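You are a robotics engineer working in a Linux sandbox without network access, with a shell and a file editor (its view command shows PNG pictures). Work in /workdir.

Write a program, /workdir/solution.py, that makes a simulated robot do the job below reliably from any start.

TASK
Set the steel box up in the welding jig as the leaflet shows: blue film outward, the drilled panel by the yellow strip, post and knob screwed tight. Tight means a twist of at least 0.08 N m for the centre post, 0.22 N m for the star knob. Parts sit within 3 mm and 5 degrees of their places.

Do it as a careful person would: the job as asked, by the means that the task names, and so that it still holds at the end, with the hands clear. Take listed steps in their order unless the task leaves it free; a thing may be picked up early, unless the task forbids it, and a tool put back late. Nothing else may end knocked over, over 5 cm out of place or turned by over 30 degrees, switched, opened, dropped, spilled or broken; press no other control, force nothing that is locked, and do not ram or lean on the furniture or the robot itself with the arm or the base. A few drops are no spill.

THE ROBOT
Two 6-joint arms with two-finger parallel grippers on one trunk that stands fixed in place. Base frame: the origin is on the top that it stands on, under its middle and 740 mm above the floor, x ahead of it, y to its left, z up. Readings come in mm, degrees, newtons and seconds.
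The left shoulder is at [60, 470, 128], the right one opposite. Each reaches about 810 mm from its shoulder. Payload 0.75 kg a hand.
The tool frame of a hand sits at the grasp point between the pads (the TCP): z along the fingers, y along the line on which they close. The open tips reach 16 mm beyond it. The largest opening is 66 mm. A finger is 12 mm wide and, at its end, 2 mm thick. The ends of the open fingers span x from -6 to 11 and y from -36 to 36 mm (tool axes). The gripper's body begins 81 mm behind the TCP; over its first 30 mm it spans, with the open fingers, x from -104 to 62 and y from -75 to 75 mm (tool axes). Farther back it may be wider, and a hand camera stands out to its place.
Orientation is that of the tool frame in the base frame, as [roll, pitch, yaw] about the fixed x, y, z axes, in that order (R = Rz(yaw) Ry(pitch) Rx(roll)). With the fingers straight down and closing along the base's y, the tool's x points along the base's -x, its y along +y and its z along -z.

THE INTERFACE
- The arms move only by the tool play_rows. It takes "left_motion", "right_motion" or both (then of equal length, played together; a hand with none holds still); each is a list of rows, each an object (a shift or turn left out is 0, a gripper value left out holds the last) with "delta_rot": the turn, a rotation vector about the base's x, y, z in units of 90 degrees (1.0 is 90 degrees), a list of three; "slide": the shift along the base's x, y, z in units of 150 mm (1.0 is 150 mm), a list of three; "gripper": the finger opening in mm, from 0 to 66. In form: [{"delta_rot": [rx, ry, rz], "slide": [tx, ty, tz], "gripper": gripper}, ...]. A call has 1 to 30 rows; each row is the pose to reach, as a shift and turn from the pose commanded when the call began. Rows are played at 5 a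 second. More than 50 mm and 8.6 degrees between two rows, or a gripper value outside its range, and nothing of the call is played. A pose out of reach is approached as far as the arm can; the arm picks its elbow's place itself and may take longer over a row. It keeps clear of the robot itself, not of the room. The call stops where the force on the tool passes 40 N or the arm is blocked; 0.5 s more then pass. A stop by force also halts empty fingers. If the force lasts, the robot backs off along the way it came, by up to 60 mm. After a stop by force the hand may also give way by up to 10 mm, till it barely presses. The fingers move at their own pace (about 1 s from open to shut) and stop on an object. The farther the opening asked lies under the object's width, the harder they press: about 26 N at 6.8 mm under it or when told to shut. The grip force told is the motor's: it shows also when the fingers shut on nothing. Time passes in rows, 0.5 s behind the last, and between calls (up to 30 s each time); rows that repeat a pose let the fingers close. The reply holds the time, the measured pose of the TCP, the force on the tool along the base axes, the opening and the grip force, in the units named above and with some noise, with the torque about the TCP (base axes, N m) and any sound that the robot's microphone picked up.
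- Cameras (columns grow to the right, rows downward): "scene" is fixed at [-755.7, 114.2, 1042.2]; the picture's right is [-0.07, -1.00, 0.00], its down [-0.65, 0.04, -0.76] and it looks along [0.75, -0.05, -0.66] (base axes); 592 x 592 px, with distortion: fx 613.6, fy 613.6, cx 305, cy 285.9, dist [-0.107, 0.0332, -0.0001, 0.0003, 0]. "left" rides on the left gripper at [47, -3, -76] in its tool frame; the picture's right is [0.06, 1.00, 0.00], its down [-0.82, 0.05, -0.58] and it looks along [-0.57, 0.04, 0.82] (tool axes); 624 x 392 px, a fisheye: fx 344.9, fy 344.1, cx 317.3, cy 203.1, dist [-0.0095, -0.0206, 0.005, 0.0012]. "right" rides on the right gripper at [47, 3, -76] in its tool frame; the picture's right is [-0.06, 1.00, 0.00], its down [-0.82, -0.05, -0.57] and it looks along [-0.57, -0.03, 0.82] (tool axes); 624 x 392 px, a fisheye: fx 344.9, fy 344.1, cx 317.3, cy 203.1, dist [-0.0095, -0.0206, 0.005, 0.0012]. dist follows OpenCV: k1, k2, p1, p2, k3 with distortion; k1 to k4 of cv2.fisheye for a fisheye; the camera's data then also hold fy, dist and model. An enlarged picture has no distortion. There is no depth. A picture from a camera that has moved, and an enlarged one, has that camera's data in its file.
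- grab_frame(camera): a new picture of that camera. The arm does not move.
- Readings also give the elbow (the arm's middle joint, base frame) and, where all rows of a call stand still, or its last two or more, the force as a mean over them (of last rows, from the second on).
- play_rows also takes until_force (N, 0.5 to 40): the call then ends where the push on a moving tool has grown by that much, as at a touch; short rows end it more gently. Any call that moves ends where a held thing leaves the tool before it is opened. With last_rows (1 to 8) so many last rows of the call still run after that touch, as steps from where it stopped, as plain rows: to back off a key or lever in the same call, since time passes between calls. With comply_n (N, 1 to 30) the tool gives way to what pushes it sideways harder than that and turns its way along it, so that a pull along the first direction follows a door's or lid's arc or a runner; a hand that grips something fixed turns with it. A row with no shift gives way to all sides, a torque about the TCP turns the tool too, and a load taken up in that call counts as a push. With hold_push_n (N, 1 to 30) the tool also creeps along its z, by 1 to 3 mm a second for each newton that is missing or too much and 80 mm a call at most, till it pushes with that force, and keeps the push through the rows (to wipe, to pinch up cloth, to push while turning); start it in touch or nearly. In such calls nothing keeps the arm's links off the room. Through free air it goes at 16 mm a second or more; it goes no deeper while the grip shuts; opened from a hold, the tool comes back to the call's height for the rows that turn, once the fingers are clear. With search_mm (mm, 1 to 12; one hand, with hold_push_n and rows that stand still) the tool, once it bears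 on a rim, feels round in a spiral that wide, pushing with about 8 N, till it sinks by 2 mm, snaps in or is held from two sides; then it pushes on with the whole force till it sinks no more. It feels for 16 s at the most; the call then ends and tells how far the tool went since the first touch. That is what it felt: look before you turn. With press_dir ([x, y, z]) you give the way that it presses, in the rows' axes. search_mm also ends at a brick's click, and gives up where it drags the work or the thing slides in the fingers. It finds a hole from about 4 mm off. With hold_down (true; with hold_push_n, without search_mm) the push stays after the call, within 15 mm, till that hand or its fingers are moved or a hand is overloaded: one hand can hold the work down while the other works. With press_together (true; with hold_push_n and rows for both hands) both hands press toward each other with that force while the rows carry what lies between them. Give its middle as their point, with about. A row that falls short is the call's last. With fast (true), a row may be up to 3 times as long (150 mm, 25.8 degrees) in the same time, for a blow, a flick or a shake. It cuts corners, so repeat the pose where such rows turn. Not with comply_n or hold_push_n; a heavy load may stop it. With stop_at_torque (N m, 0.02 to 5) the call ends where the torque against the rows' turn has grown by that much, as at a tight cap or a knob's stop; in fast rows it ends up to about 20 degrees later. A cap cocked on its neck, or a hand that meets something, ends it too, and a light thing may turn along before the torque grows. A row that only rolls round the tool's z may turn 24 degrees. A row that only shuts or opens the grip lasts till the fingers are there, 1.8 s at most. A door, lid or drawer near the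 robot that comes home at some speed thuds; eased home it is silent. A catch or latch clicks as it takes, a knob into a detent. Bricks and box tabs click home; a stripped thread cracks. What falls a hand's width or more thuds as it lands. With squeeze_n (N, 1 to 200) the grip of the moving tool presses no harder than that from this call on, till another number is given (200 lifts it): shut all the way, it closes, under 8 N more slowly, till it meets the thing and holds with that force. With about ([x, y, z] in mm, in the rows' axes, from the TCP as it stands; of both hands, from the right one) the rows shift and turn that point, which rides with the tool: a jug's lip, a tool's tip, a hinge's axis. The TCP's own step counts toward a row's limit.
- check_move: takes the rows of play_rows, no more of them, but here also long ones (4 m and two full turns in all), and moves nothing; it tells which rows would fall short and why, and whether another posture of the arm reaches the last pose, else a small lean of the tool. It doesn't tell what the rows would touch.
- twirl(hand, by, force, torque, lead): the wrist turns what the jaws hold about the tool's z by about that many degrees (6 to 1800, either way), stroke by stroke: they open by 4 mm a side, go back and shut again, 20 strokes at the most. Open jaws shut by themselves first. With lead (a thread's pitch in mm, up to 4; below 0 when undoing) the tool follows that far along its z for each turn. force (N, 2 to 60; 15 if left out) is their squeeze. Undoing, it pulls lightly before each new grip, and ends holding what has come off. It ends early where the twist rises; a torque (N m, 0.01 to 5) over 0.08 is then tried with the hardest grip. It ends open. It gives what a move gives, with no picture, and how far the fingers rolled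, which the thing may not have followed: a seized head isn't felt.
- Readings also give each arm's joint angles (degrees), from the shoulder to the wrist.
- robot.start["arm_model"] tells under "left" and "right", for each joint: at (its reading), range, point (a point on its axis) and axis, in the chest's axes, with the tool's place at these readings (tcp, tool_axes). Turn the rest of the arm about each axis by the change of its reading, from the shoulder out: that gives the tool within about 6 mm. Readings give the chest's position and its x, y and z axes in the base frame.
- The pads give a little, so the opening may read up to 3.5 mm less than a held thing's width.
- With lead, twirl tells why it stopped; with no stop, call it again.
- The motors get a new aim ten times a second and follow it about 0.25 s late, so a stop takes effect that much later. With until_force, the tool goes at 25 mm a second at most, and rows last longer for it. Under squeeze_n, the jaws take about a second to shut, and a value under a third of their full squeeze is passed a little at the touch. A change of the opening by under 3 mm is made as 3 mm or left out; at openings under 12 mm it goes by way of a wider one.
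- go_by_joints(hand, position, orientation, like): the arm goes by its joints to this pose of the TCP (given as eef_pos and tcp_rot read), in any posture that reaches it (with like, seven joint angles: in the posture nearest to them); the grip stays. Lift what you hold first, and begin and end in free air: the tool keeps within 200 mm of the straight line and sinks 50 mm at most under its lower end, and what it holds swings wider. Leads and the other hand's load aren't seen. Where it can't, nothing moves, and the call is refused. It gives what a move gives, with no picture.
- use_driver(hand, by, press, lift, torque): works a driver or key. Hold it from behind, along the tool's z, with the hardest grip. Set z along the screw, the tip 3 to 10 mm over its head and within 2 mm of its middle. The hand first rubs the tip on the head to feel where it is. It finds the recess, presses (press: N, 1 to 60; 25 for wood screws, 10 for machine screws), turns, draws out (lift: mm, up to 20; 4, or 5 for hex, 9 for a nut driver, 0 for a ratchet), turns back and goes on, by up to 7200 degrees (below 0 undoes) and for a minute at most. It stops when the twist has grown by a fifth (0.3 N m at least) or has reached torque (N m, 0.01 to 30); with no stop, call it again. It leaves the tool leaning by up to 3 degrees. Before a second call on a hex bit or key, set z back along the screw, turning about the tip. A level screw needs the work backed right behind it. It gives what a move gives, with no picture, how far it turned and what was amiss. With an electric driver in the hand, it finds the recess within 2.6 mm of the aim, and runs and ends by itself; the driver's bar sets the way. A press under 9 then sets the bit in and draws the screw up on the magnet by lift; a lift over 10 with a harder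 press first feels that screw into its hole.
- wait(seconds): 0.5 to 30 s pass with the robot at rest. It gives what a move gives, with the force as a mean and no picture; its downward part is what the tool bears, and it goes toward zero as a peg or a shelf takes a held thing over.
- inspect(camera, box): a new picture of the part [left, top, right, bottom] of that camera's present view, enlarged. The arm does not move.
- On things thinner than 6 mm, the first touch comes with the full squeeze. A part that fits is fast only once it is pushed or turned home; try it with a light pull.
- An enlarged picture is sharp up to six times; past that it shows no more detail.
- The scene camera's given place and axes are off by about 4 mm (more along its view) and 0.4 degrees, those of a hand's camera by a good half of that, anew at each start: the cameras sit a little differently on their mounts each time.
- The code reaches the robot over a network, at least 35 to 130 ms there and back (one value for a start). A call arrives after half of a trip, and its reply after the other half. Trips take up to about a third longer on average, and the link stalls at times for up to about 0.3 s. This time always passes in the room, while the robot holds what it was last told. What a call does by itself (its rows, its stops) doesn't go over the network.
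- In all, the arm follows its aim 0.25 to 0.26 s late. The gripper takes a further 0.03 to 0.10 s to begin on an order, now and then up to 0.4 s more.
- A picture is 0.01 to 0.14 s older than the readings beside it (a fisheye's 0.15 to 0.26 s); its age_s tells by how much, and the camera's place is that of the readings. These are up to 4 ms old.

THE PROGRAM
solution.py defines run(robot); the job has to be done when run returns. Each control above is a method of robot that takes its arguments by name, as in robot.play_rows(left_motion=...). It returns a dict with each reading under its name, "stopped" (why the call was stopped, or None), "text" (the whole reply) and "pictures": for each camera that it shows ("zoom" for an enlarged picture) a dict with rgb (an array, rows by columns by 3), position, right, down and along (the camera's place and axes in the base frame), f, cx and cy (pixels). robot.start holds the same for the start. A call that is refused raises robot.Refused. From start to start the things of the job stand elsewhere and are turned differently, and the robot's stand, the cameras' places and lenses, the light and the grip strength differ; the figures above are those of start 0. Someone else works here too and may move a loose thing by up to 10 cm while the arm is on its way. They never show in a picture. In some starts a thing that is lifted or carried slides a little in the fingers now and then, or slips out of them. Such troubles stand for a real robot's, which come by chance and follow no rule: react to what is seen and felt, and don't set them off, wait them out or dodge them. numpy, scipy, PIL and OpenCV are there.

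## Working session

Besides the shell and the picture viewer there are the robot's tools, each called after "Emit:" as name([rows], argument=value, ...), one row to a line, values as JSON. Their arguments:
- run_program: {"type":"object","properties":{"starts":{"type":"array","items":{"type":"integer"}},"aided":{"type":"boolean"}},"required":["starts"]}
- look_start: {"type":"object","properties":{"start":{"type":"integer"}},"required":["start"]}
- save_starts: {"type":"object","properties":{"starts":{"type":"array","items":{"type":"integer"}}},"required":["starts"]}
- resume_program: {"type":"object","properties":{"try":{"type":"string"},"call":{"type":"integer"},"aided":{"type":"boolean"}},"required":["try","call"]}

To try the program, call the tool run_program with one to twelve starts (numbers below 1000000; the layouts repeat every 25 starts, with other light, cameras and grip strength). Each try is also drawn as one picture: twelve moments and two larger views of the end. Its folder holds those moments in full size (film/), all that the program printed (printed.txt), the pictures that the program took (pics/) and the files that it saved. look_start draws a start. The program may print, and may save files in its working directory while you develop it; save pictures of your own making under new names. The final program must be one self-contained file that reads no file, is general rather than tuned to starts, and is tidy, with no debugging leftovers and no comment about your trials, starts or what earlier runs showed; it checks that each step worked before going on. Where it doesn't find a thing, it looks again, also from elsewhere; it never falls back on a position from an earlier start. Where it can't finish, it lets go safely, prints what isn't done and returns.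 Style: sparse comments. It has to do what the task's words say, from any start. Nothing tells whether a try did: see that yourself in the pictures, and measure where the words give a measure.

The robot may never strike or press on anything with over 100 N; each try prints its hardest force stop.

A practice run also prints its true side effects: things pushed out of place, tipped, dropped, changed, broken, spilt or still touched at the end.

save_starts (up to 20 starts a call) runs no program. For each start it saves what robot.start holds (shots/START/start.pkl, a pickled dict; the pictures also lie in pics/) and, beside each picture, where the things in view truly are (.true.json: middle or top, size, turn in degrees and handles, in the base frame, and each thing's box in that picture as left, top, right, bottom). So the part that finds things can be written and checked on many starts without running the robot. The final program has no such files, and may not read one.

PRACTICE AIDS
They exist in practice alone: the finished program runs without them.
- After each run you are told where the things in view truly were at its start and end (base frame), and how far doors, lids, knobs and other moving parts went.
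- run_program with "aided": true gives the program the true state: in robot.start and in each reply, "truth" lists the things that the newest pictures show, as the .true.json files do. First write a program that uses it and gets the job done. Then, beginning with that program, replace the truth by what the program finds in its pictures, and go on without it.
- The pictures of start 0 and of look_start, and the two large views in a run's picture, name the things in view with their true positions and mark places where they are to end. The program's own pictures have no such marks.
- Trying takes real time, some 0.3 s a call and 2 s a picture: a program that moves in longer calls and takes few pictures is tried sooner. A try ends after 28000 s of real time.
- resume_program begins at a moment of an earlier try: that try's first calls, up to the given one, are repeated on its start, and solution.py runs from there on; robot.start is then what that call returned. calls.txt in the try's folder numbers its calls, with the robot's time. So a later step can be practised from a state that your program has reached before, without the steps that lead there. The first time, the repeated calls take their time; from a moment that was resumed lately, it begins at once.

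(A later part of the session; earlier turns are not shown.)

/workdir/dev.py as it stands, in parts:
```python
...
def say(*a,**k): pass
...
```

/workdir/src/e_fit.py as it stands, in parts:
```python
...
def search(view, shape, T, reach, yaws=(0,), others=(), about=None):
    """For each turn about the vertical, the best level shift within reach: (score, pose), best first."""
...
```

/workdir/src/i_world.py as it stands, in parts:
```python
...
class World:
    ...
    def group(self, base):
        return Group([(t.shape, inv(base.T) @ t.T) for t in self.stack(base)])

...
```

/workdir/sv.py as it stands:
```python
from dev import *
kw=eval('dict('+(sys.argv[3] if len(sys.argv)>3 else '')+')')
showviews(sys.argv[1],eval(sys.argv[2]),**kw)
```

```bash
cd /workdir; ls -la runs/041_start75/ | head -20; tail -5 runs/041_start75/printed.txt; tail -5 runs/041_start75/calls.txt | cut -c1-300; tail -12 runs/041_start75/say.txt | cut -c1-200; echo; grep -n -B3 -A32 "does not come free" runs/041_start83/say.txt | cut -c1-200 | head -70
```

```text
total 1228
drwxr-xr-x   4 agent agent    4096 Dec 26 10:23 .
drwxr-xr-x 146 agent agent    4096 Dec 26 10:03 ..
-rw-r--r--   1 agent agent   13219 Jan  1  1970 calls.txt
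drwxr-xr-x   2 agent agent    4096 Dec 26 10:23 film
-rw-r--r--   1 agent agent 1052018 Jan  1  1970 film.png
drwxr-xr-x   2 agent agent   12288 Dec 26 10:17 pics
-rw-r--r--   1 agent agent     129 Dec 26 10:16 printed.txt
-rw-r--r--   1 agent agent   27857 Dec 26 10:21 say.txt
-rw-r--r--   1 agent agent  124095 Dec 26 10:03 solution.py
254 v23 TIGHT centre post 0.21
514 v60 TROUBLE the long panel does not come free
811 v103 TROUBLE the arm was stopped on its way
602 874.0 s play_rows
603 875.4 s play_rows
604 877.0 s play_rows
605 878.3 s play_rows
606 906.7 s check_move
   HELD star knob [206.0 -23.0 35.0] y61 t180
862 v108 in hand star knob 0.86 171 [-0.1 -0.1 0.3 -0.1 0.2 -0.4]
866 v108 creep 0.91 1.56 [0.4 0.2 -0.4 -0.5 0.3 -0.2]
867 v108 creep 3.55 3.87 [-0.6 0.9 -3.5 -0.6 0.4 -0.3]
868 v108 creep 4.04 2.03 [-0.5 0.7 -3.5 -0.6 0.3 -0.1]
869 v108 creep 3.95 1.99 [-0.4 0.7 -3.4 -0.7 0.2 0.0]
870 v108 creep 3.93 2.06 [-0.4 0.7 -3.4 -0.7 0.2 0.0]
872 v108 creep 4.02 3.77 [-0.6 1.3 -3.3 -0.4 0.3 0.2]
873 v108 creep 3.62 2.37 [-0.4 1.1 -3.3 -0.5 0.2 0.2]
874 v108 creep 3.63 3.21 [-0.4 1.1 -3.2 -0.5 0.2 0.2]
878 v108 plan star knob(201,-21,12.0 t179 y120) cost 5.7 width 40 opening 56 lean 42 BOLD 1.0 [-57.6 51.9 68.8 -45.7 68.2 -64.7]
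878 v108 go 1

340-600 v70 at grip [-0.8 0.1 -0.1 -0.1 -0.6 -0.3]
341-601 v70 gripped 1.20 [-0.8 -0.3 -0.1 -0.2 -0.5 -0.2]
342-603 v70 REPLY stopped in row 5 (left hand): the held thing left the tool; the commanded pose is now the measured one stopped in row 5 (left hand): the held thing left the tool; the commanded pose 
343:603 v70 TROUBLE the short panel does not come free
344-605 v70 recover 12.00 False
345-609 v70 go 1
346-   TRUTH short side panel [351.0 472.0 45.0] y-46 t4
347-612 v71 go 1
348-616 v72 go 1
349-621 v73 rack 0.90 860 [-0.2 0.6 -0.2 -0.2 -0.2 -0.1]
350-621 v73 plan short panel(353,476,44.6 t0 y133) cost 1.0 width 2 opening 18 lean 0  [0.5 6.8 113.4 0.1 60.8 41.7]
351-621 v73 go 1
352-625 v74 rack 0.71 476 [0.3 -0.7 -0.2 0.1 0.3 0.1]
353-625 v74 review short panel(354,475,44.9 t0 y134) 0.59 43 [-0.0 -0.1 -0.0 0.4 0.0 -0.2]
354-625 v74 review star knob(477,370,14.7 t56 y-12) 0.78 115 [0.4 -0.0 0.2 0.2 -1.0 -0.6]
355-625 v74 go 1
356-628 v75 go 1
357-632 v76 go 1
358-637 v77 rack 0.90 861 [-0.4 0.2 -0.1 -0.3 -0.2 0.1]
359-637 v77 plan short panel(354,475,44.5 t0 y134) cost 1.0 width 2 opening 18 lean 0  [0.6 6.8 113.4 -0.1 60.6 41.6]
360-637 v77 go 1
361-641 v78 rack 0.64 423 [0.3 -0.1 0.7 0.3 0.1 -0.0]
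362-641 v78 review short panel(354,475,45.3 t0 y134) 0.40 29 [-0.6 0.1 0.0 -0.3 -0.0 -2.6]
363-641 v78 review star knob(477,369,14.8 t56 y-13) 0.71 112 [-0.1 0.2 -0.1 0.3 0.3 0.2]
364-641 v78 go 1
365-644 v79 go 1
366-648 v80 go 1
367-653 v81 rack 0.88 850 [-0.5 0.5 -0.7 -0.2 -0.1 0.0]
368-653 v81 plan short panel(353,475,44.5 t0 y134) cost 1.0 width 2 opening 18 lean 0  [0.5 6.8 113.4 -0.0 60.7 41.5]
369-653 v81 go 1
370-657 v82 rack 0.73 485 [0.7 -0.5 -0.1 0.1 0.3 -0.1]
371-657 v82 review short panel(354,475,44.7 t0 y134) 0.62 45 [-0.0 -0.1 -0.0 0.2 0.0 -0.2]
372-657 v82 review star knob(477,370,14.8 t57 y-13) 0.78 109 [0.0 0.0 0.1 0.3 -0.5 -0.3]
373-657 v82 go 1
374-660 v83 go 1
375-664 v84 go 1
```

```bash
cd /workdir; grep -n -B12 -A16 "797 v84 TROUBLE" runs/041_start79/say.txt | cut -c1-200 | head -70; cat src/z_dev.py
```

```text
396-772 v83 plan short panel(426,476,44.2 t0 y166) cost 1.0 width 2 opening 18 lean 0  [0.8 19.5 97.4 -2.1 63.7 16.1]
397-772 v83 go 1
398-778 v84 rack 0.74 467 [-0.1 0.4 0.2 -0.1 -0.1 0.0]
399-778 v84 review short panel(425,475,44.4 t0 y166) 0.88 64 [-0.2 0.0 -0.0 0.0 -0.0 0.3]
400-778 v84 review peg board(603,426,5.0 t0 y73) 1.00 90 [-0.1 -0.3 -0.2 -0.1 0.0 -0.0]
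401-785 v84 creep 0.01 0.17 [-1.4 -0.5 -0.2 -0.0 -1.3 -0.0]
402-786 v84 creep 0.94 1.90 [-0.5 0.1 -1.0 0.0 -0.4 -0.0]
403-791 v84 at grip [-0.2 0.4 -1.1 0.1 -0.4 -0.0]
404-793 v84 gripped 1.40 [-0.1 0.3 -1.1 0.1 -0.4 -0.2]
405-795 v84 lifted [1.2 0.3 0.5 0.0 -0.1 -0.3] 1.40
406-795 v84 go 3
407-797 v84 REPLY stopped in row 7 (left hand): the held thing left the tool; the commanded pose is now the measured one stopped in row 7 (left hand): the held thing left the tool; the commanded pose 
408:797 v84 TROUBLE the arm was stopped on its way
409-800 v84 recover 12.00 False
410-802 v84 go 1
411-   TRUTH short side panel [421.0 464.0 29.0] y-16 t90
412-804 v85 go 1
413-807 v86 go 1
414-813 v87 rack 0.67 441 [-0.6 -0.3 -0.1 -0.0 -0.2 0.1]
415-813 v87 go 1
416-818 v88 go 1
417-822 v89 go 1
418-828 v90 rack 0.67 444 [-0.1 0.3 -0.2 -0.0 -0.2 0.0]
419-828 v90 go 1
420-834 v91 go 1
421-836 v92 go 1
422-839 v93 go 1
423-841 v94 go 1
424-844 v95 go 1


import pickle, time, traceback, sys
LOG = []
np.set_printoptions(precision=2, suppress=True, linewidth=200)
_look, _note = Arm.look, Arm.note
TAG = ['']; NOW = [0.0]; CELL = [None]; CALLS = [0]; TRUTH = []
_out = open('say.txt', 'w')
def _fmt(a):
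    if isinstance(a, Thing): return a.name + ('(lost)' if a.T is None else '(%.0f,%.0f,%.1f t%.0f y%.0f)' % (*a.centre, angle(a.T[:3, 2], Z), heading(a.T[:3, 0])))
    if isinstance(a, np.ndarray): return '[' + ' '.join('%.1f' % v for v in a.ravel()) + ']'
    if isinstance(a, tuple): return ' '.join(map(_fmt, a))
    if isinstance(a, float): return '%.2f' % a
    return str(a)
def say(*a, loud=False):
    s = '%.0f v%d ' % (NOW[0], sum(e['kind'] == 'view' for e in LOG) - 1) + _fmt(a)
    _out.write(s + '\n'); _out.flush()
    if loud: print(s)
    c = CELL[0]
    if c is not None:
        for e in LOG[::-1]:
            if e['kind'] == 'view':
                if c.held and e.get('tool') is not None and gap(e['tool'], c.arm.T)[0] < 0.5: c.held.T = c.arm.T @ inv(c.G)
                if abs(e['t'] - NOW[0]) < 0.01 or 'after' not in e: e['after'] = [None if t.T is None else t.T.copy() for t in allthings(c.world)]
                break
def allthings(w): return [w.jig, w.leaflet, w.rack, w.board] + w.parts
def keep(v, tag=None, arm=None):
    c = CELL[0]
    LOG.append(dict(kind='view', tag=tag or TAG[0], rgb=cv2.imencode('.png', v.rgb)[1], T=v.T, f=v.f, c=v.c, dist=v.dist, fisheye=v.fisheye, q=getattr(v, 'q', None), tool=getattr(v, 'tool', None),
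                    given=getattr(v, 'given', None), opening=arm and arm.opening, t=NOW[0], load=arm and arm.load, G=c and c.G, held=c and c.held and c.world.parts.index(c.held),
                    before=c and [None if t.T is None else t.T.copy() for t in allthings(c.world)]))
def _look2(self, *a, **k):
    v = _look(self, *a, **k); keep(v, None, self)
    return v
def _note2(self, r):
    _note(self, r); NOW[0] = r['t']
    if True:
        LOG.append(dict(kind='move', side=self.side, tag=TAG[0], t=r['t'], q=self.q, goal=getattr(self, 'goal', None), way=getattr(self, 'way', None), bias=getattr(self, 'bias', None), load=self.load,
                        T=self.T, F=r[self.side+'_force'], M=r[self.side+'_moment'], opening=self.opening, grip=r[self.side+'_grip_force'], stopped=r['stopped'], text=r['text']))
        if r['stopped'] or 'out of reach' in r['text'] or 'sound' in r['text'].lower(): say('REPLY', r['stopped'], ' | '.join(l for l in r['text'].splitlines() if not l.startswith(('left', 'right', 'chest', 't:')))[:400])
_send = Arm.send
def _send2(self, *a, **k):
    r = _send(self, *a, **k)
    if LOG[-1]['kind'] == 'move': LOG[-1]['aim'] = self.aim; LOG[-1]['rows'] = len(a[0])
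    return r
Arm.look, Arm.note, Arm.send = _look2, _note2, _send2
_init = Scout.__init__
def _init2(self, *a):
    _init(self, *a); CELL[0] = self
Scout.__init__ = _init2
def dump(**k):
    c = CELL[0]
    pickle.dump(dict(log=LOG, x=c.arm.model.x, mount=c.arm.model.mount, jig=c.world.jig.T, end=[t.T for t in allthings(c.world)], **k), open('log.pkl', 'wb'))
SEEN = []
def _watch(r):
    c = CELL[0]
    for t in r.get('truth', []):
        p = vec(*t['centre']); key = t['name']
        if c and c.held and norm(p - apply(c.arm.T @ inv(c.G), c.held.middle)) < 30 and key.split()[-1] == c.held.name.split()[-1]:
            if TAG[0] != 'screw': _out.write('   HELD %s %s y%.0f t%.0f\n' % (key, _fmt(p), t['yaw'], t['tilt']))
            continue
        same = [s for s in SEEN if s[0] == key]
        if not any(norm(s[1] - p) < 1.5 and abs(wrap(s[2] - t['yaw'])) < 2 and abs(s[3] - t['tilt']) < 2 for s in same):
            SEEN[:] = [s for s in SEEN if not (s[0] == key and norm(s[1] - p) < 15)] + [(key, p, t['yaw'], t['tilt'])]
            if TAG[0] not in ('calib', ''): _out.write('   TRUTH %s %s y%.0f t%.0f\n' % (key, _fmt(p), t['yaw'], t['tilt']))
    return r
class Spy:
    def __init__(s, robot): s.r = robot
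    def __getattr__(s, k):
        a = getattr(s.r, k)
        return (lambda **kw: _watch(a(**kw))) if k in ('grab_frame', 'inspect') else a
_run = run
def run(robot):
    _watch(robot.start); t0 = time.time(); _run(Spy(robot)); print('real %.0f s, sim %.0f s' % (time.time() - t0, NOW[0]))
def truth(c, part):
    r = c.robot.r.grab_frame(camera='left') if 'truth' in c.robot.start else {}
    return str([(t['centre'], t['yaw'], t['tilt']) for t in r.get('truth', []) if t['name'].split()[-1] == part.name.split()[-1]])
```

```bash
cd /workdir; free -m; cat /sys/fs/cgroup/memory.max /sys/fs/cgroup/memory.peak /sys/fs/cgroup/memory.events 2>&1; dmesg 2>&1 | tail -5; nproc; ls -la --time-style=full-iso runs/041_start75/ runs/041_start75/pics | sed -n '1,12p;$p'; ls -la --time-style=full-iso runs/041_start7[6-9]/say.txt runs/041_start8*/say.txt; cat src/g_arm.py
```

```text
               total        used        free      shared  buff/cache   available
Mem:            3984         382        3200          13         652        3602
Swap:              0           0           0
cat: /sys/fs/cgroup/memory.max: No such file or directory
cat: /sys/fs/cgroup/memory.peak: No such file or directory
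cat: /sys/fs/cgroup/memory.events: No such file or directory
bash: line 373: dmesg: command not found
2
runs/041_start75/:
total 1228
drwxr-xr-x   4 agent agent    4096 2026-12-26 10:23:40.358561202 +0000 .
drwxr-xr-x 146 agent agent    4096 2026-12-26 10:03:09.374509281 +0000 ..
-rw-r--r--   1 agent agent   13219 1970-01-01 00:00:00.000000000 +0000 calls.txt
drwxr-xr-x   2 agent agent    4096 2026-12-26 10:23:38.636889661 +0000 film
-rw-r--r--   1 agent agent 1052018 1970-01-01 00:00:00.000000000 +0000 film.png
drwxr-xr-x   2 agent agent   12288 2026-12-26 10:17:17.908981123 +0000 pics
-rw-r--r--   1 agent agent     129 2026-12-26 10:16:38.078543390 +0000 printed.txt
-rw-r--r--   1 agent agent   27857 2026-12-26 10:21:57.194556850 +0000 say.txt
-rw-r--r--   1 agent agent  124095 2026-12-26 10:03:09.250678066 +0000 solution.py

-rw-r--r-- 1 agent agent 306012 1970-01-01 00:00:00.000000000 +0000 643_left.png
-rw-r--r-- 1 agent agent 31855 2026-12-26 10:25:02.966564686 +0000 runs/041_start76/say.txt
-rw-r--r-- 1 agent agent 31657 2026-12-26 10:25:10.046564984 +0000 runs/041_start77/say.txt
-rw-r--r-- 1 agent agent 35344 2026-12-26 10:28:15.934572825 +0000 runs/041_start78/say.txt
-rw-r--r-- 1 agent agent 30548 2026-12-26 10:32:57.214584689 +0000 runs/041_start79/say.txt
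-rw-r--r-- 1 agent agent 42930 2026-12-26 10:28:48.274574189 +0000 runs/041_start80/say.txt
-rw-r--r-- 1 agent agent 30006 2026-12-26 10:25:15.826565228 +0000 runs/041_start82/say.txt
-rw-r--r-- 1 agent agent 56092 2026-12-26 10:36:50.054594510 +0000 runs/041_start83/say.txt
-rw-r--r-- 1 agent agent 35079 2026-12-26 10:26:59.174569587 +0000 runs/041_start84/say.txt
-rw-r--r-- 1 agent agent 31244 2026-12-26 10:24:17.334562761 +0000 runs/041_start85/say.txt
-rw-r--r-- 1 agent agent 28248 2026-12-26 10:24:40.202563726 +0000 runs/041_start86/say.txt
-rw-r--r-- 1 agent agent 29871 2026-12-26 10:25:43.190566382 +0000 runs/041_start87/say.txt


class Trouble(Exception):
    """A step did not work."""


class OutOfReach(Trouble):
    """A part lies where the arm cannot take it."""


class Arm:
    """One arm, steered in joint space with its droop and friction taken into account."""

    DROOP = vec(0, 0.16, 0.16, 0.75, 0.5, 0)
    BAND = vec(0.27, 0.19, 0.45, 0.08, 0.08, 0)
    SCATTER = vec(0.14, 0.16, 0.2, 0.1, 0.1, 0.1)
    LEEWAY = vec(0.15, 1, 1, 1.5, 1.5, 0.6)

    def __init__(self, robot, side):
        self.robot, self.side, self.mirror = robot, side, 1 if side == "left" else -1
        self.shoulder = vec(*robot.start["arm_model"][side]["point"][0][:2], 0) + vec(*robot.start["chest position"])
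        self.model = Calibration(self.shoulder)
        self.load, self.lens = 0.0, None
        self.note(robot.start)
        self.guess_aim()

    def note(self, reply):
        self.reply = reply
        said = {k[len(self.side) + 1:]: v for k, v in reply.items() if k.startswith(self.side + "_")}
        self.read = pose(said["eef_pos"], Rotation.from_euler("xyz", said["tcp_rot"], degrees=True).as_matrix())
        self.angles, self.opening = said["joint angles"], said["opening"]
        self.force = said["force"] + Z * 9.81 * self.load
        self.twist = -float(self.read[:3, 2] @ said["moment"])
        self.q = backward(self.read, self.shoulder, clamp=True)

    def guess_aim(self):
        """Estimate the commanded pose, after a call that moved it by itself."""
        self.bias, self.way, self.goal = np.zeros(6), np.zeros(6), self.q
        self.aim, self.sure = self.command(self.q, 0), False

    def fix_aim(self):
        """In free air, give the robot a commanded pose that is known exactly."""
        if not self.sure:
            self.guess_aim()
            try:
                self.note(self.robot.go_by_joints(
                    hand=self.side, position=self.aim[:3, 3].tolist(), like=self.angles,
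                    orientation=Rotation.from_matrix(self.aim[:3, :3]).as_euler("xyz", degrees=True).tolist()))
                self.sure = not self.reply["stopped"]
            except self.robot.Refused:
                pass

    @property
    def T(self):
        return self.model.tool(self.q, self.load)

    def slack(self, q):
        """By how many degrees a posture keeps within the joints' limits."""
        if q is None:
            return -1e3
        q = q * (self.mirror, 1, 1, 1, 1, 1)
        return float(np.minimum(q - LOW, HIGH - q).min())

    def joints(self, T):
        q = self.model.joints(T, self.load)
        if self.slack(q) < -1.5:
            raise Trouble("a pose is out of reach")
        return q

    def command(self, q, way):
        band = self.BAND + vec(0, 0.075, 0, 0, 0, 0) * abs(self.model.torques(q, self.load))
        return forward(q - self.DROOP * self.model.torques(q, 1.4 * self.load) - self.bias + way * band, self.shoulder)

    def rows(self, aims):
        rows, last = [], 0 * Z
        for T in aims:
            turn = rotvec(T[:3, :3] @ self.aim[:3, :3].T)
            last = min(turn, turn - 360 * unit(turn), key=lambda r: norm(r - last))
            rows.append({"slide": ((T[:3, 3] - self.aim[:3, 3]) / 150).tolist(), "delta_rot": (last / 90).tolist()})
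        return rows

    def send(self, aims, grip=None, **options):
        """Play commanded poses; False if the robot stopped them."""
        steps, last = [], self.aim
        for T in aims:
            far, turn = gap(T, last)
            n = max(1, math.ceil(far / 49), math.ceil(turn / 8.5))
            steps += [blend(last, T, (i + 1) / n) for i in range(n)]
            last = T
        for i in range(0, len(steps), 30):
            rows = self.rows(steps[i:i + 30])
            if grip is not None:
                for row in rows:
                    row["gripper"] = float(np.clip(grip, 0, 66))
            try:
                self.note(self.robot.play_rows(**{self.side + "_motion": rows}, **options))
            except self.robot.Refused as refusal:
                say('REFUSED', refusal, loud=True)  #dev
                return False
            self.aim = steps[i + len(rows) - 1]
            if self.reply["stopped"] or "out of reach" in self.reply["text"]:
                self.guess_aim()
                return False
        return True

    def allows(self, corners):
        """Whether the robot would go through these postures without meeting itself, even if folded a little more."""
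        n, corners = 28 // len(corners), [q + (0, 0, 1.2 * (q[2] > 120), 0, 0, 0) for q in corners]
        path = [q for a, b in zip([self.q] + corners, corners) for q in np.linspace(a, b, n + 1)[1:]]
        rows = self.rows([self.command(q, 0) for q in path])
        try:
            text = self.robot.check_move(**{self.side + "_motion": rows})["text"]
            if "fall short" in text: say('CHECK', text[:300], *corners)  #dev
            return "fall short" not in text
        except self.robot.Refused:
            return True

    def follow(self, path, grip=None, learn=0.0, exact=False, rest=1, **options):
        """Go through these readings, one a row; a share of what is missed corrects the later commands."""
        aims, last, start, before = [], self.goal, self.goal, self.q
        for q in path:
            self.way = np.where(np.abs(q - last) > 0.02, np.sign(q - last), self.way)
            aims.append(self.command(q, self.way))
            last = q
        # The robot passes over very small changes of the command; a slight roll makes it take them up.
        aims += [aims[-1] @ pose(R=rz(1.2))] * exact + aims[-1:] * rest
        self.goal = last
        if not self.send(aims, grip, **options):
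            return False
        moved = (np.abs(last - start) > 0.02) | (np.abs(self.q - before) > 0.25) | (np.arange(6) > 2)
        # An almost straight elbow comes to rest anywhere, and its neighbours make up for it.
        miss = self.q - last
        miss += miss[2] * np.clip(1.5 - last[2] / 40, 0, 1) * vec(0, 0.5, -1, 0, 0.5 * math.cos(math.radians(last[3])), 0)
        self.bias = np.clip(self.bias + learn * moved * miss, -self.LEEWAY, self.LEEWAY)
        return gap(self.read, forward(last, self.shoulder))[0] < 30

    def miss(self, T, point):
        now = self.T
        return np.concatenate([apply(T, point) - apply(now, point), rotvec(T[:3, :3] @ now[:3, :3].T)])

    def nudge(self, T, point, within, rows=1, free=True):
        """A small step toward a pose that stirs as few joints as will do, since each that moves adds scatter."""
        joints, now = self.model.frames(self.q, np.zeros(6))
        axes = np.array([R @ axis for (_, R), axis in zip(joints, AXES)])
        J = np.hstack([np.radians(np.cross(axes, apply(now, point) - [p for p, _ in joints])), axes]).T
        J, miss = J / vec(*within)[:, None], self.miss(T, point) / within
        options = []
        for k in range(56, 64):
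            stirred = k >> np.arange(6) & 1
            used = J * stirred
            step = np.linalg.solve(used.T @ used + 0.2 * np.eye(6), used.T @ miss)
            options.append((norm(miss - J @ step) ** 2 + norm(used * self.SCATTER) ** 2, k, step, stirred))
        step, stirred = min(options)[2:]
        self.way = np.sign(step)
        self.goal = np.where(stirred, self.q, np.clip(self.goal, self.q - 0.1, self.q + 0.1))
        path = [self.goal + step * (i + 1) / rows for i in range(rows)]
        return self.follow(path, learn=0.5 * free, exact=rows == 1)

    def creep(self, T, point, within):
        """A short stroke toward a pose; False if something holds the point back."""
        start = apply(self.T, point)
        if not self.nudge(T, point, within, rows=2, free=False):
            raise Trouble("the arm was stopped")
        meant = apply(self.model.tool(self.goal, self.load), point)
        way = unit(meant - start)
        say('creep', (meant - apply(self.T, point)) @ way, -self.force @ way, self.miss(T, point))  #dev
        return (meant - apply(self.T, point)) @ way < 2.8 or -self.force @ way < 6.5

    def settle(self, T, point=0 * Z, within=(0.4, 0.4, 1.2, 0.8, 0.8, 0.6), tries=7):
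        """Bring a point of the tool to its place within so many mm and degrees."""
        for k in range(tries):
            miss = np.abs(self.miss(T, point) / within)
            if max(norm(miss[:2]), miss.max()) < 1 + 0.1 * k:
                break
            far, turn = gap(self.T, T)
            if not (self.line(T) if far > 7 or turn > 1.5 else self.nudge(T, point, within)):
                raise Trouble("the arm was stopped")

    def line(self, T, step=12.0, **options):
        start = self.T
        far, turn = gap(start, T)
        n = max(1, math.ceil(far / step), math.ceil(turn / 6))
        self.goal = self.q
        return self.follow([self.joints(blend(start, T, (i + 1) / n)) for i in range(n)], **options)

    def sweep(self, corners, grip=None, pace=1.0):
        """Go from corner to corner in joint space, easing in and out."""
        path, last = [], self.q
        for q in corners:
            poses = [forward(last + (q - last) * s, self.shoulder) for s in np.linspace(0, 1, 7)]
            rows = 6 * max(max(far / 44, turn / 8) for far, turn in map(gap, poses, poses[1:])) / pace
            if rows > 0.05:
                speed = np.concatenate([[0.4], np.ones(max(0, math.ceil(rows - 0.8))), [0.4]])
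                path += [last + (q - last) * s for s in np.cumsum(speed) / speed.sum()]
            last = q
        self.goal, self.bias = self.q, self.bias * 0.7
        if not self.follow(path or [last], grip, rest=2):
            raise Trouble("the arm was stopped on its way")

    def grip(self, opening, squeeze=200):
        self.send([self.aim] * 3, opening, squeeze_n=squeeze)
        return self.opening

    @property
    def rolled(self):
        return backward(self.aim, self.shoulder, clamp=True)[5]

    def roll(self, to, **options):
        """Turn the last joint alone; False if the robot stopped it."""
        turn = to - self.rolled
        n = math.ceil(abs(turn) / 8.4)
        self.goal = vec(*self.goal[:5], to)
        return self.send([self.aim @ pose(R=rz(turn * min(1, (i + 1) / n))) for i in range(n + 1)], **options)

    def mean_twist(self, count=3):
        """The torque with which the hand turns what it holds clockwise."""
        twists = []
        for _ in range(count):
            self.note(self.robot.wait(seconds=0.5))
            twists.append(self.twist)
        return float(np.mean(twists))

    def look(self, centre=None, radius=0.0):
        """A picture from the hand, enlarged round a ball if one is given."""
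        if centre is None:
            view = View(self.robot.grab_frame(camera=self.side)["pictures"][self.side])
        else:
            wide = self.lens
            p = apply(inv(self.T @ self.model.camera(wide.given)), centre)
            half = float(np.clip(wide.f[0] * radius / norm(p), 52, 190))
            c = np.clip(wide.pixels(p), half, vec(wide.w, wide.h) - half - 1)
            box = [int(v) for v in (*(c - half), *(c + half))]
            view = View(self.robot.inspect(camera=self.side, box=box)["pictures"]["zoom"])
        view.given = inv(self.read) @ view.T
        if self.lens:
            view.given[:3, 3] = self.lens.given[:3, 3]
        view.q, view.tool = self.q, self.T
        view.T = view.tool @ self.model.camera(view.given)
        view.mask_fingers(view.tool, self.opening + 1.2 * (self.load > 0))
        if centre is None:
            self.lens = view
        return view
```

```bash
cd /workdir; grep -n "self.views\b" src/*.py; cat > t70.py <<'E'
import glob,re
for f in sorted(glob.glob('runs/0[234]*_start*/say.txt')):
    L=open(f).read().splitlines()
    for i,l in enumerate(L):
        if 'left the tool' in l:
            j=i
            while j>0 and 'gripped' not in L[j]: j-=1
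            k=j
            while k>0 and ' plan ' not in L[k]: k-=1
            name=re.search(r'plan ([a-z ]+)',L[k])
            tr=[x.strip() for x in L[i:i+12] if 'TRUTH' in x][:1]
            print(f.split('/')[1], name and name.group(1), 'dt',int(l.split()[0])-int(L[j].split()[0]), re.search(r'row \d+',l).group(0), 'lifted' if any('lifted' in x for x in L[j:i]) else 'lifting', tr)
E
python3 t70.py; python3 sv.py 041_start79 "[85,86,87]" "size=620,cols=2,plain=True"; cp /tmp/a.png /tmp/b.png;  python3 sv.py 041_start83 "[71,73,74,78]" "size=620,cols=2"
```

```text
src/k_eyes.py:19:        self.views = []
src/k_eyes.py:72:                    self.views = self.views[-19:] + [self.arm.look()]
src/k_eyes.py:73:                    return self.views[-1:]
src/k_eyes.py:97:        for view in self.views:
src/k_eyes.py:122:            self.views.append(arm.look())
src/k_eyes.py:123:            self.learn(self.views[-1], 70 if len(arm.model.sights) < 3 else 24)
src/m_job.py:209:        self.take_stock(self.views)
024_start2 purge ring dt 2 row 5 lifting []
025_start0 drilled panel dt 1 row 5 lifting []
025_start2 short panel dt 1 row 5 lifting []
025_start2 short panel dt 2 row 5 lifting []
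026_start2 slotted block dt 5 row 7 lifted []
027_start0 slotted block dt 5 row 12 lifted ['TRUTH slotted block [345.0 227.0 37.0] y44 t90']
028_start0 slotted block dt 7 row 24 lifted ['TRUTH slotted block [353.0 286.0 37.0] y135 t90']
028_start0 slotted block dt 3 row 6 lifted []
028_start2 purge ring dt 1 row 5 lifting ['TRUTH purge ring [596.0 296.0 19.0] y19 t0']
028_start2 purge ring dt 1 row 5 lifting ['TRUTH purge ring [596.0 298.0 19.0] y20 t0']
028_start2 purge ring dt 2 row 5 lifting ['TRUTH purge ring [597.0 297.0 19.0] y24 t0']
030_start18 slotted block dt 4 row 5 lifted ['TRUTH slotted block [121.0 301.0 14.0] y-61 t0']
030_start18 slotted block dt 9 row 3 lifted ['TRUTH slotted block [280.0 279.0 37.0] y-143 t24']
030_start6 slotted block dt 4 row 6 lifted ['TRUTH slotted block [292.0 7.0 14.0] y158 t0']
033_start12 slotted block dt 4 row 8 lifted ['TRUTH slotted block [85.0 288.0 14.0] y-76 t0']
033_start12 short panel dt 1 row 5 lifting []
033_start15 drilled panel dt 1 row 5 lifting []
033_start19 slotted block dt 4 row 4 lifted ['TRUTH slotted block [73.0 183.0 14.0] y138 t0']
034_start12 purge ring dt 1 row 5 lifting ['TRUTH purge ring [469.0 316.0 7.0] y134 t0']
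034_start12 slotted block dt 2 row 5 lifting ['TRUTH slotted block [88.0 290.0 14.0] y-78 t0']
034_start25 cover dt 4 row 5 lifted ['TRUTH top cover [155.0 -86.0 15.0] y-30 t0']
034_start30 slotted block dt 2 row 5 lifting ['TRUTH slotted block [-17.0 149.0 14.0] y-146 t0']
034_start7 slotted block dt 4 row 5 lifted ['TRUTH slotted block [131.0 117.0 14.0] y-107 t0']
035_start34 washer dt 7 row 18 lifted ['TRUTH thrust washer [470.0 227.0 5.0] y-129 t0']
035_start38 slotted block dt 1 row 5 lifting ['TRUTH slotted block [110.0 13.0 14.0] y-143 t0']
035_start42 slotted block dt 4 row 5 lifted ['TRUTH slotted block [340.0 488.0 14.0] y-9 t0']
037_start24 slotted block dt 4 row 11 lifted ['TRUTH slotted block [210.0 41.0 30.0] y40 t0']
037_start32 slotted block dt 1 row 5 lifting []
038_start24 slotted block dt 3 row 4 lifted ['TRUTH slotted block [113.0 -23.0 14.0] y102 t0']
040_start24 purge ring dt 3 row 5 lifted ['TRUTH purge ring [720.0 362.0 7.0] y54 t0']
041_start75 long panel dt 2 row 5 lifting ['TRUTH long side panel [494.0 513.0 45.0] y-62 t2']
041_start75 star knob dt 7 row 22 lifted ['TRUTH star knob [203.0 -25.0 12.0] y45 t180']
041_start77 slotted block dt 2 row 5 lifting ['TRUTH slotted block [254.0 3.0 14.0] y-142 t0']
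041_start78 slotted block dt 3 row 5 lifted ['TRUTH slotted block [103.0 0.0 14.0] y35 t0']
041_start79 slotted block dt 5 row 9 lifted ['TRUTH slotted block [138.0 113.0 14.0] y-176 t0']
041_start79 short panel dt 4 row 7 lifted ['TRUTH short side panel [421.0 464.0 29.0] y-16 t90']
041_start83 short panel dt 2 row 5 lifting ['TRUTH short side panel [351.0 472.0 45.0] y-46 t4']
041_start84 purge ring dt 2 row 5 lifting []
041_start84 slotted block dt 5 row 11 lifted ['TRUTH slotted block [257.0 217.0 37.0] y-76 t90']
041_start87 slotted block dt 17 row 3 lifted ['TRUTH slotted block [358.0 207.0 30.0] y46 t0']
```

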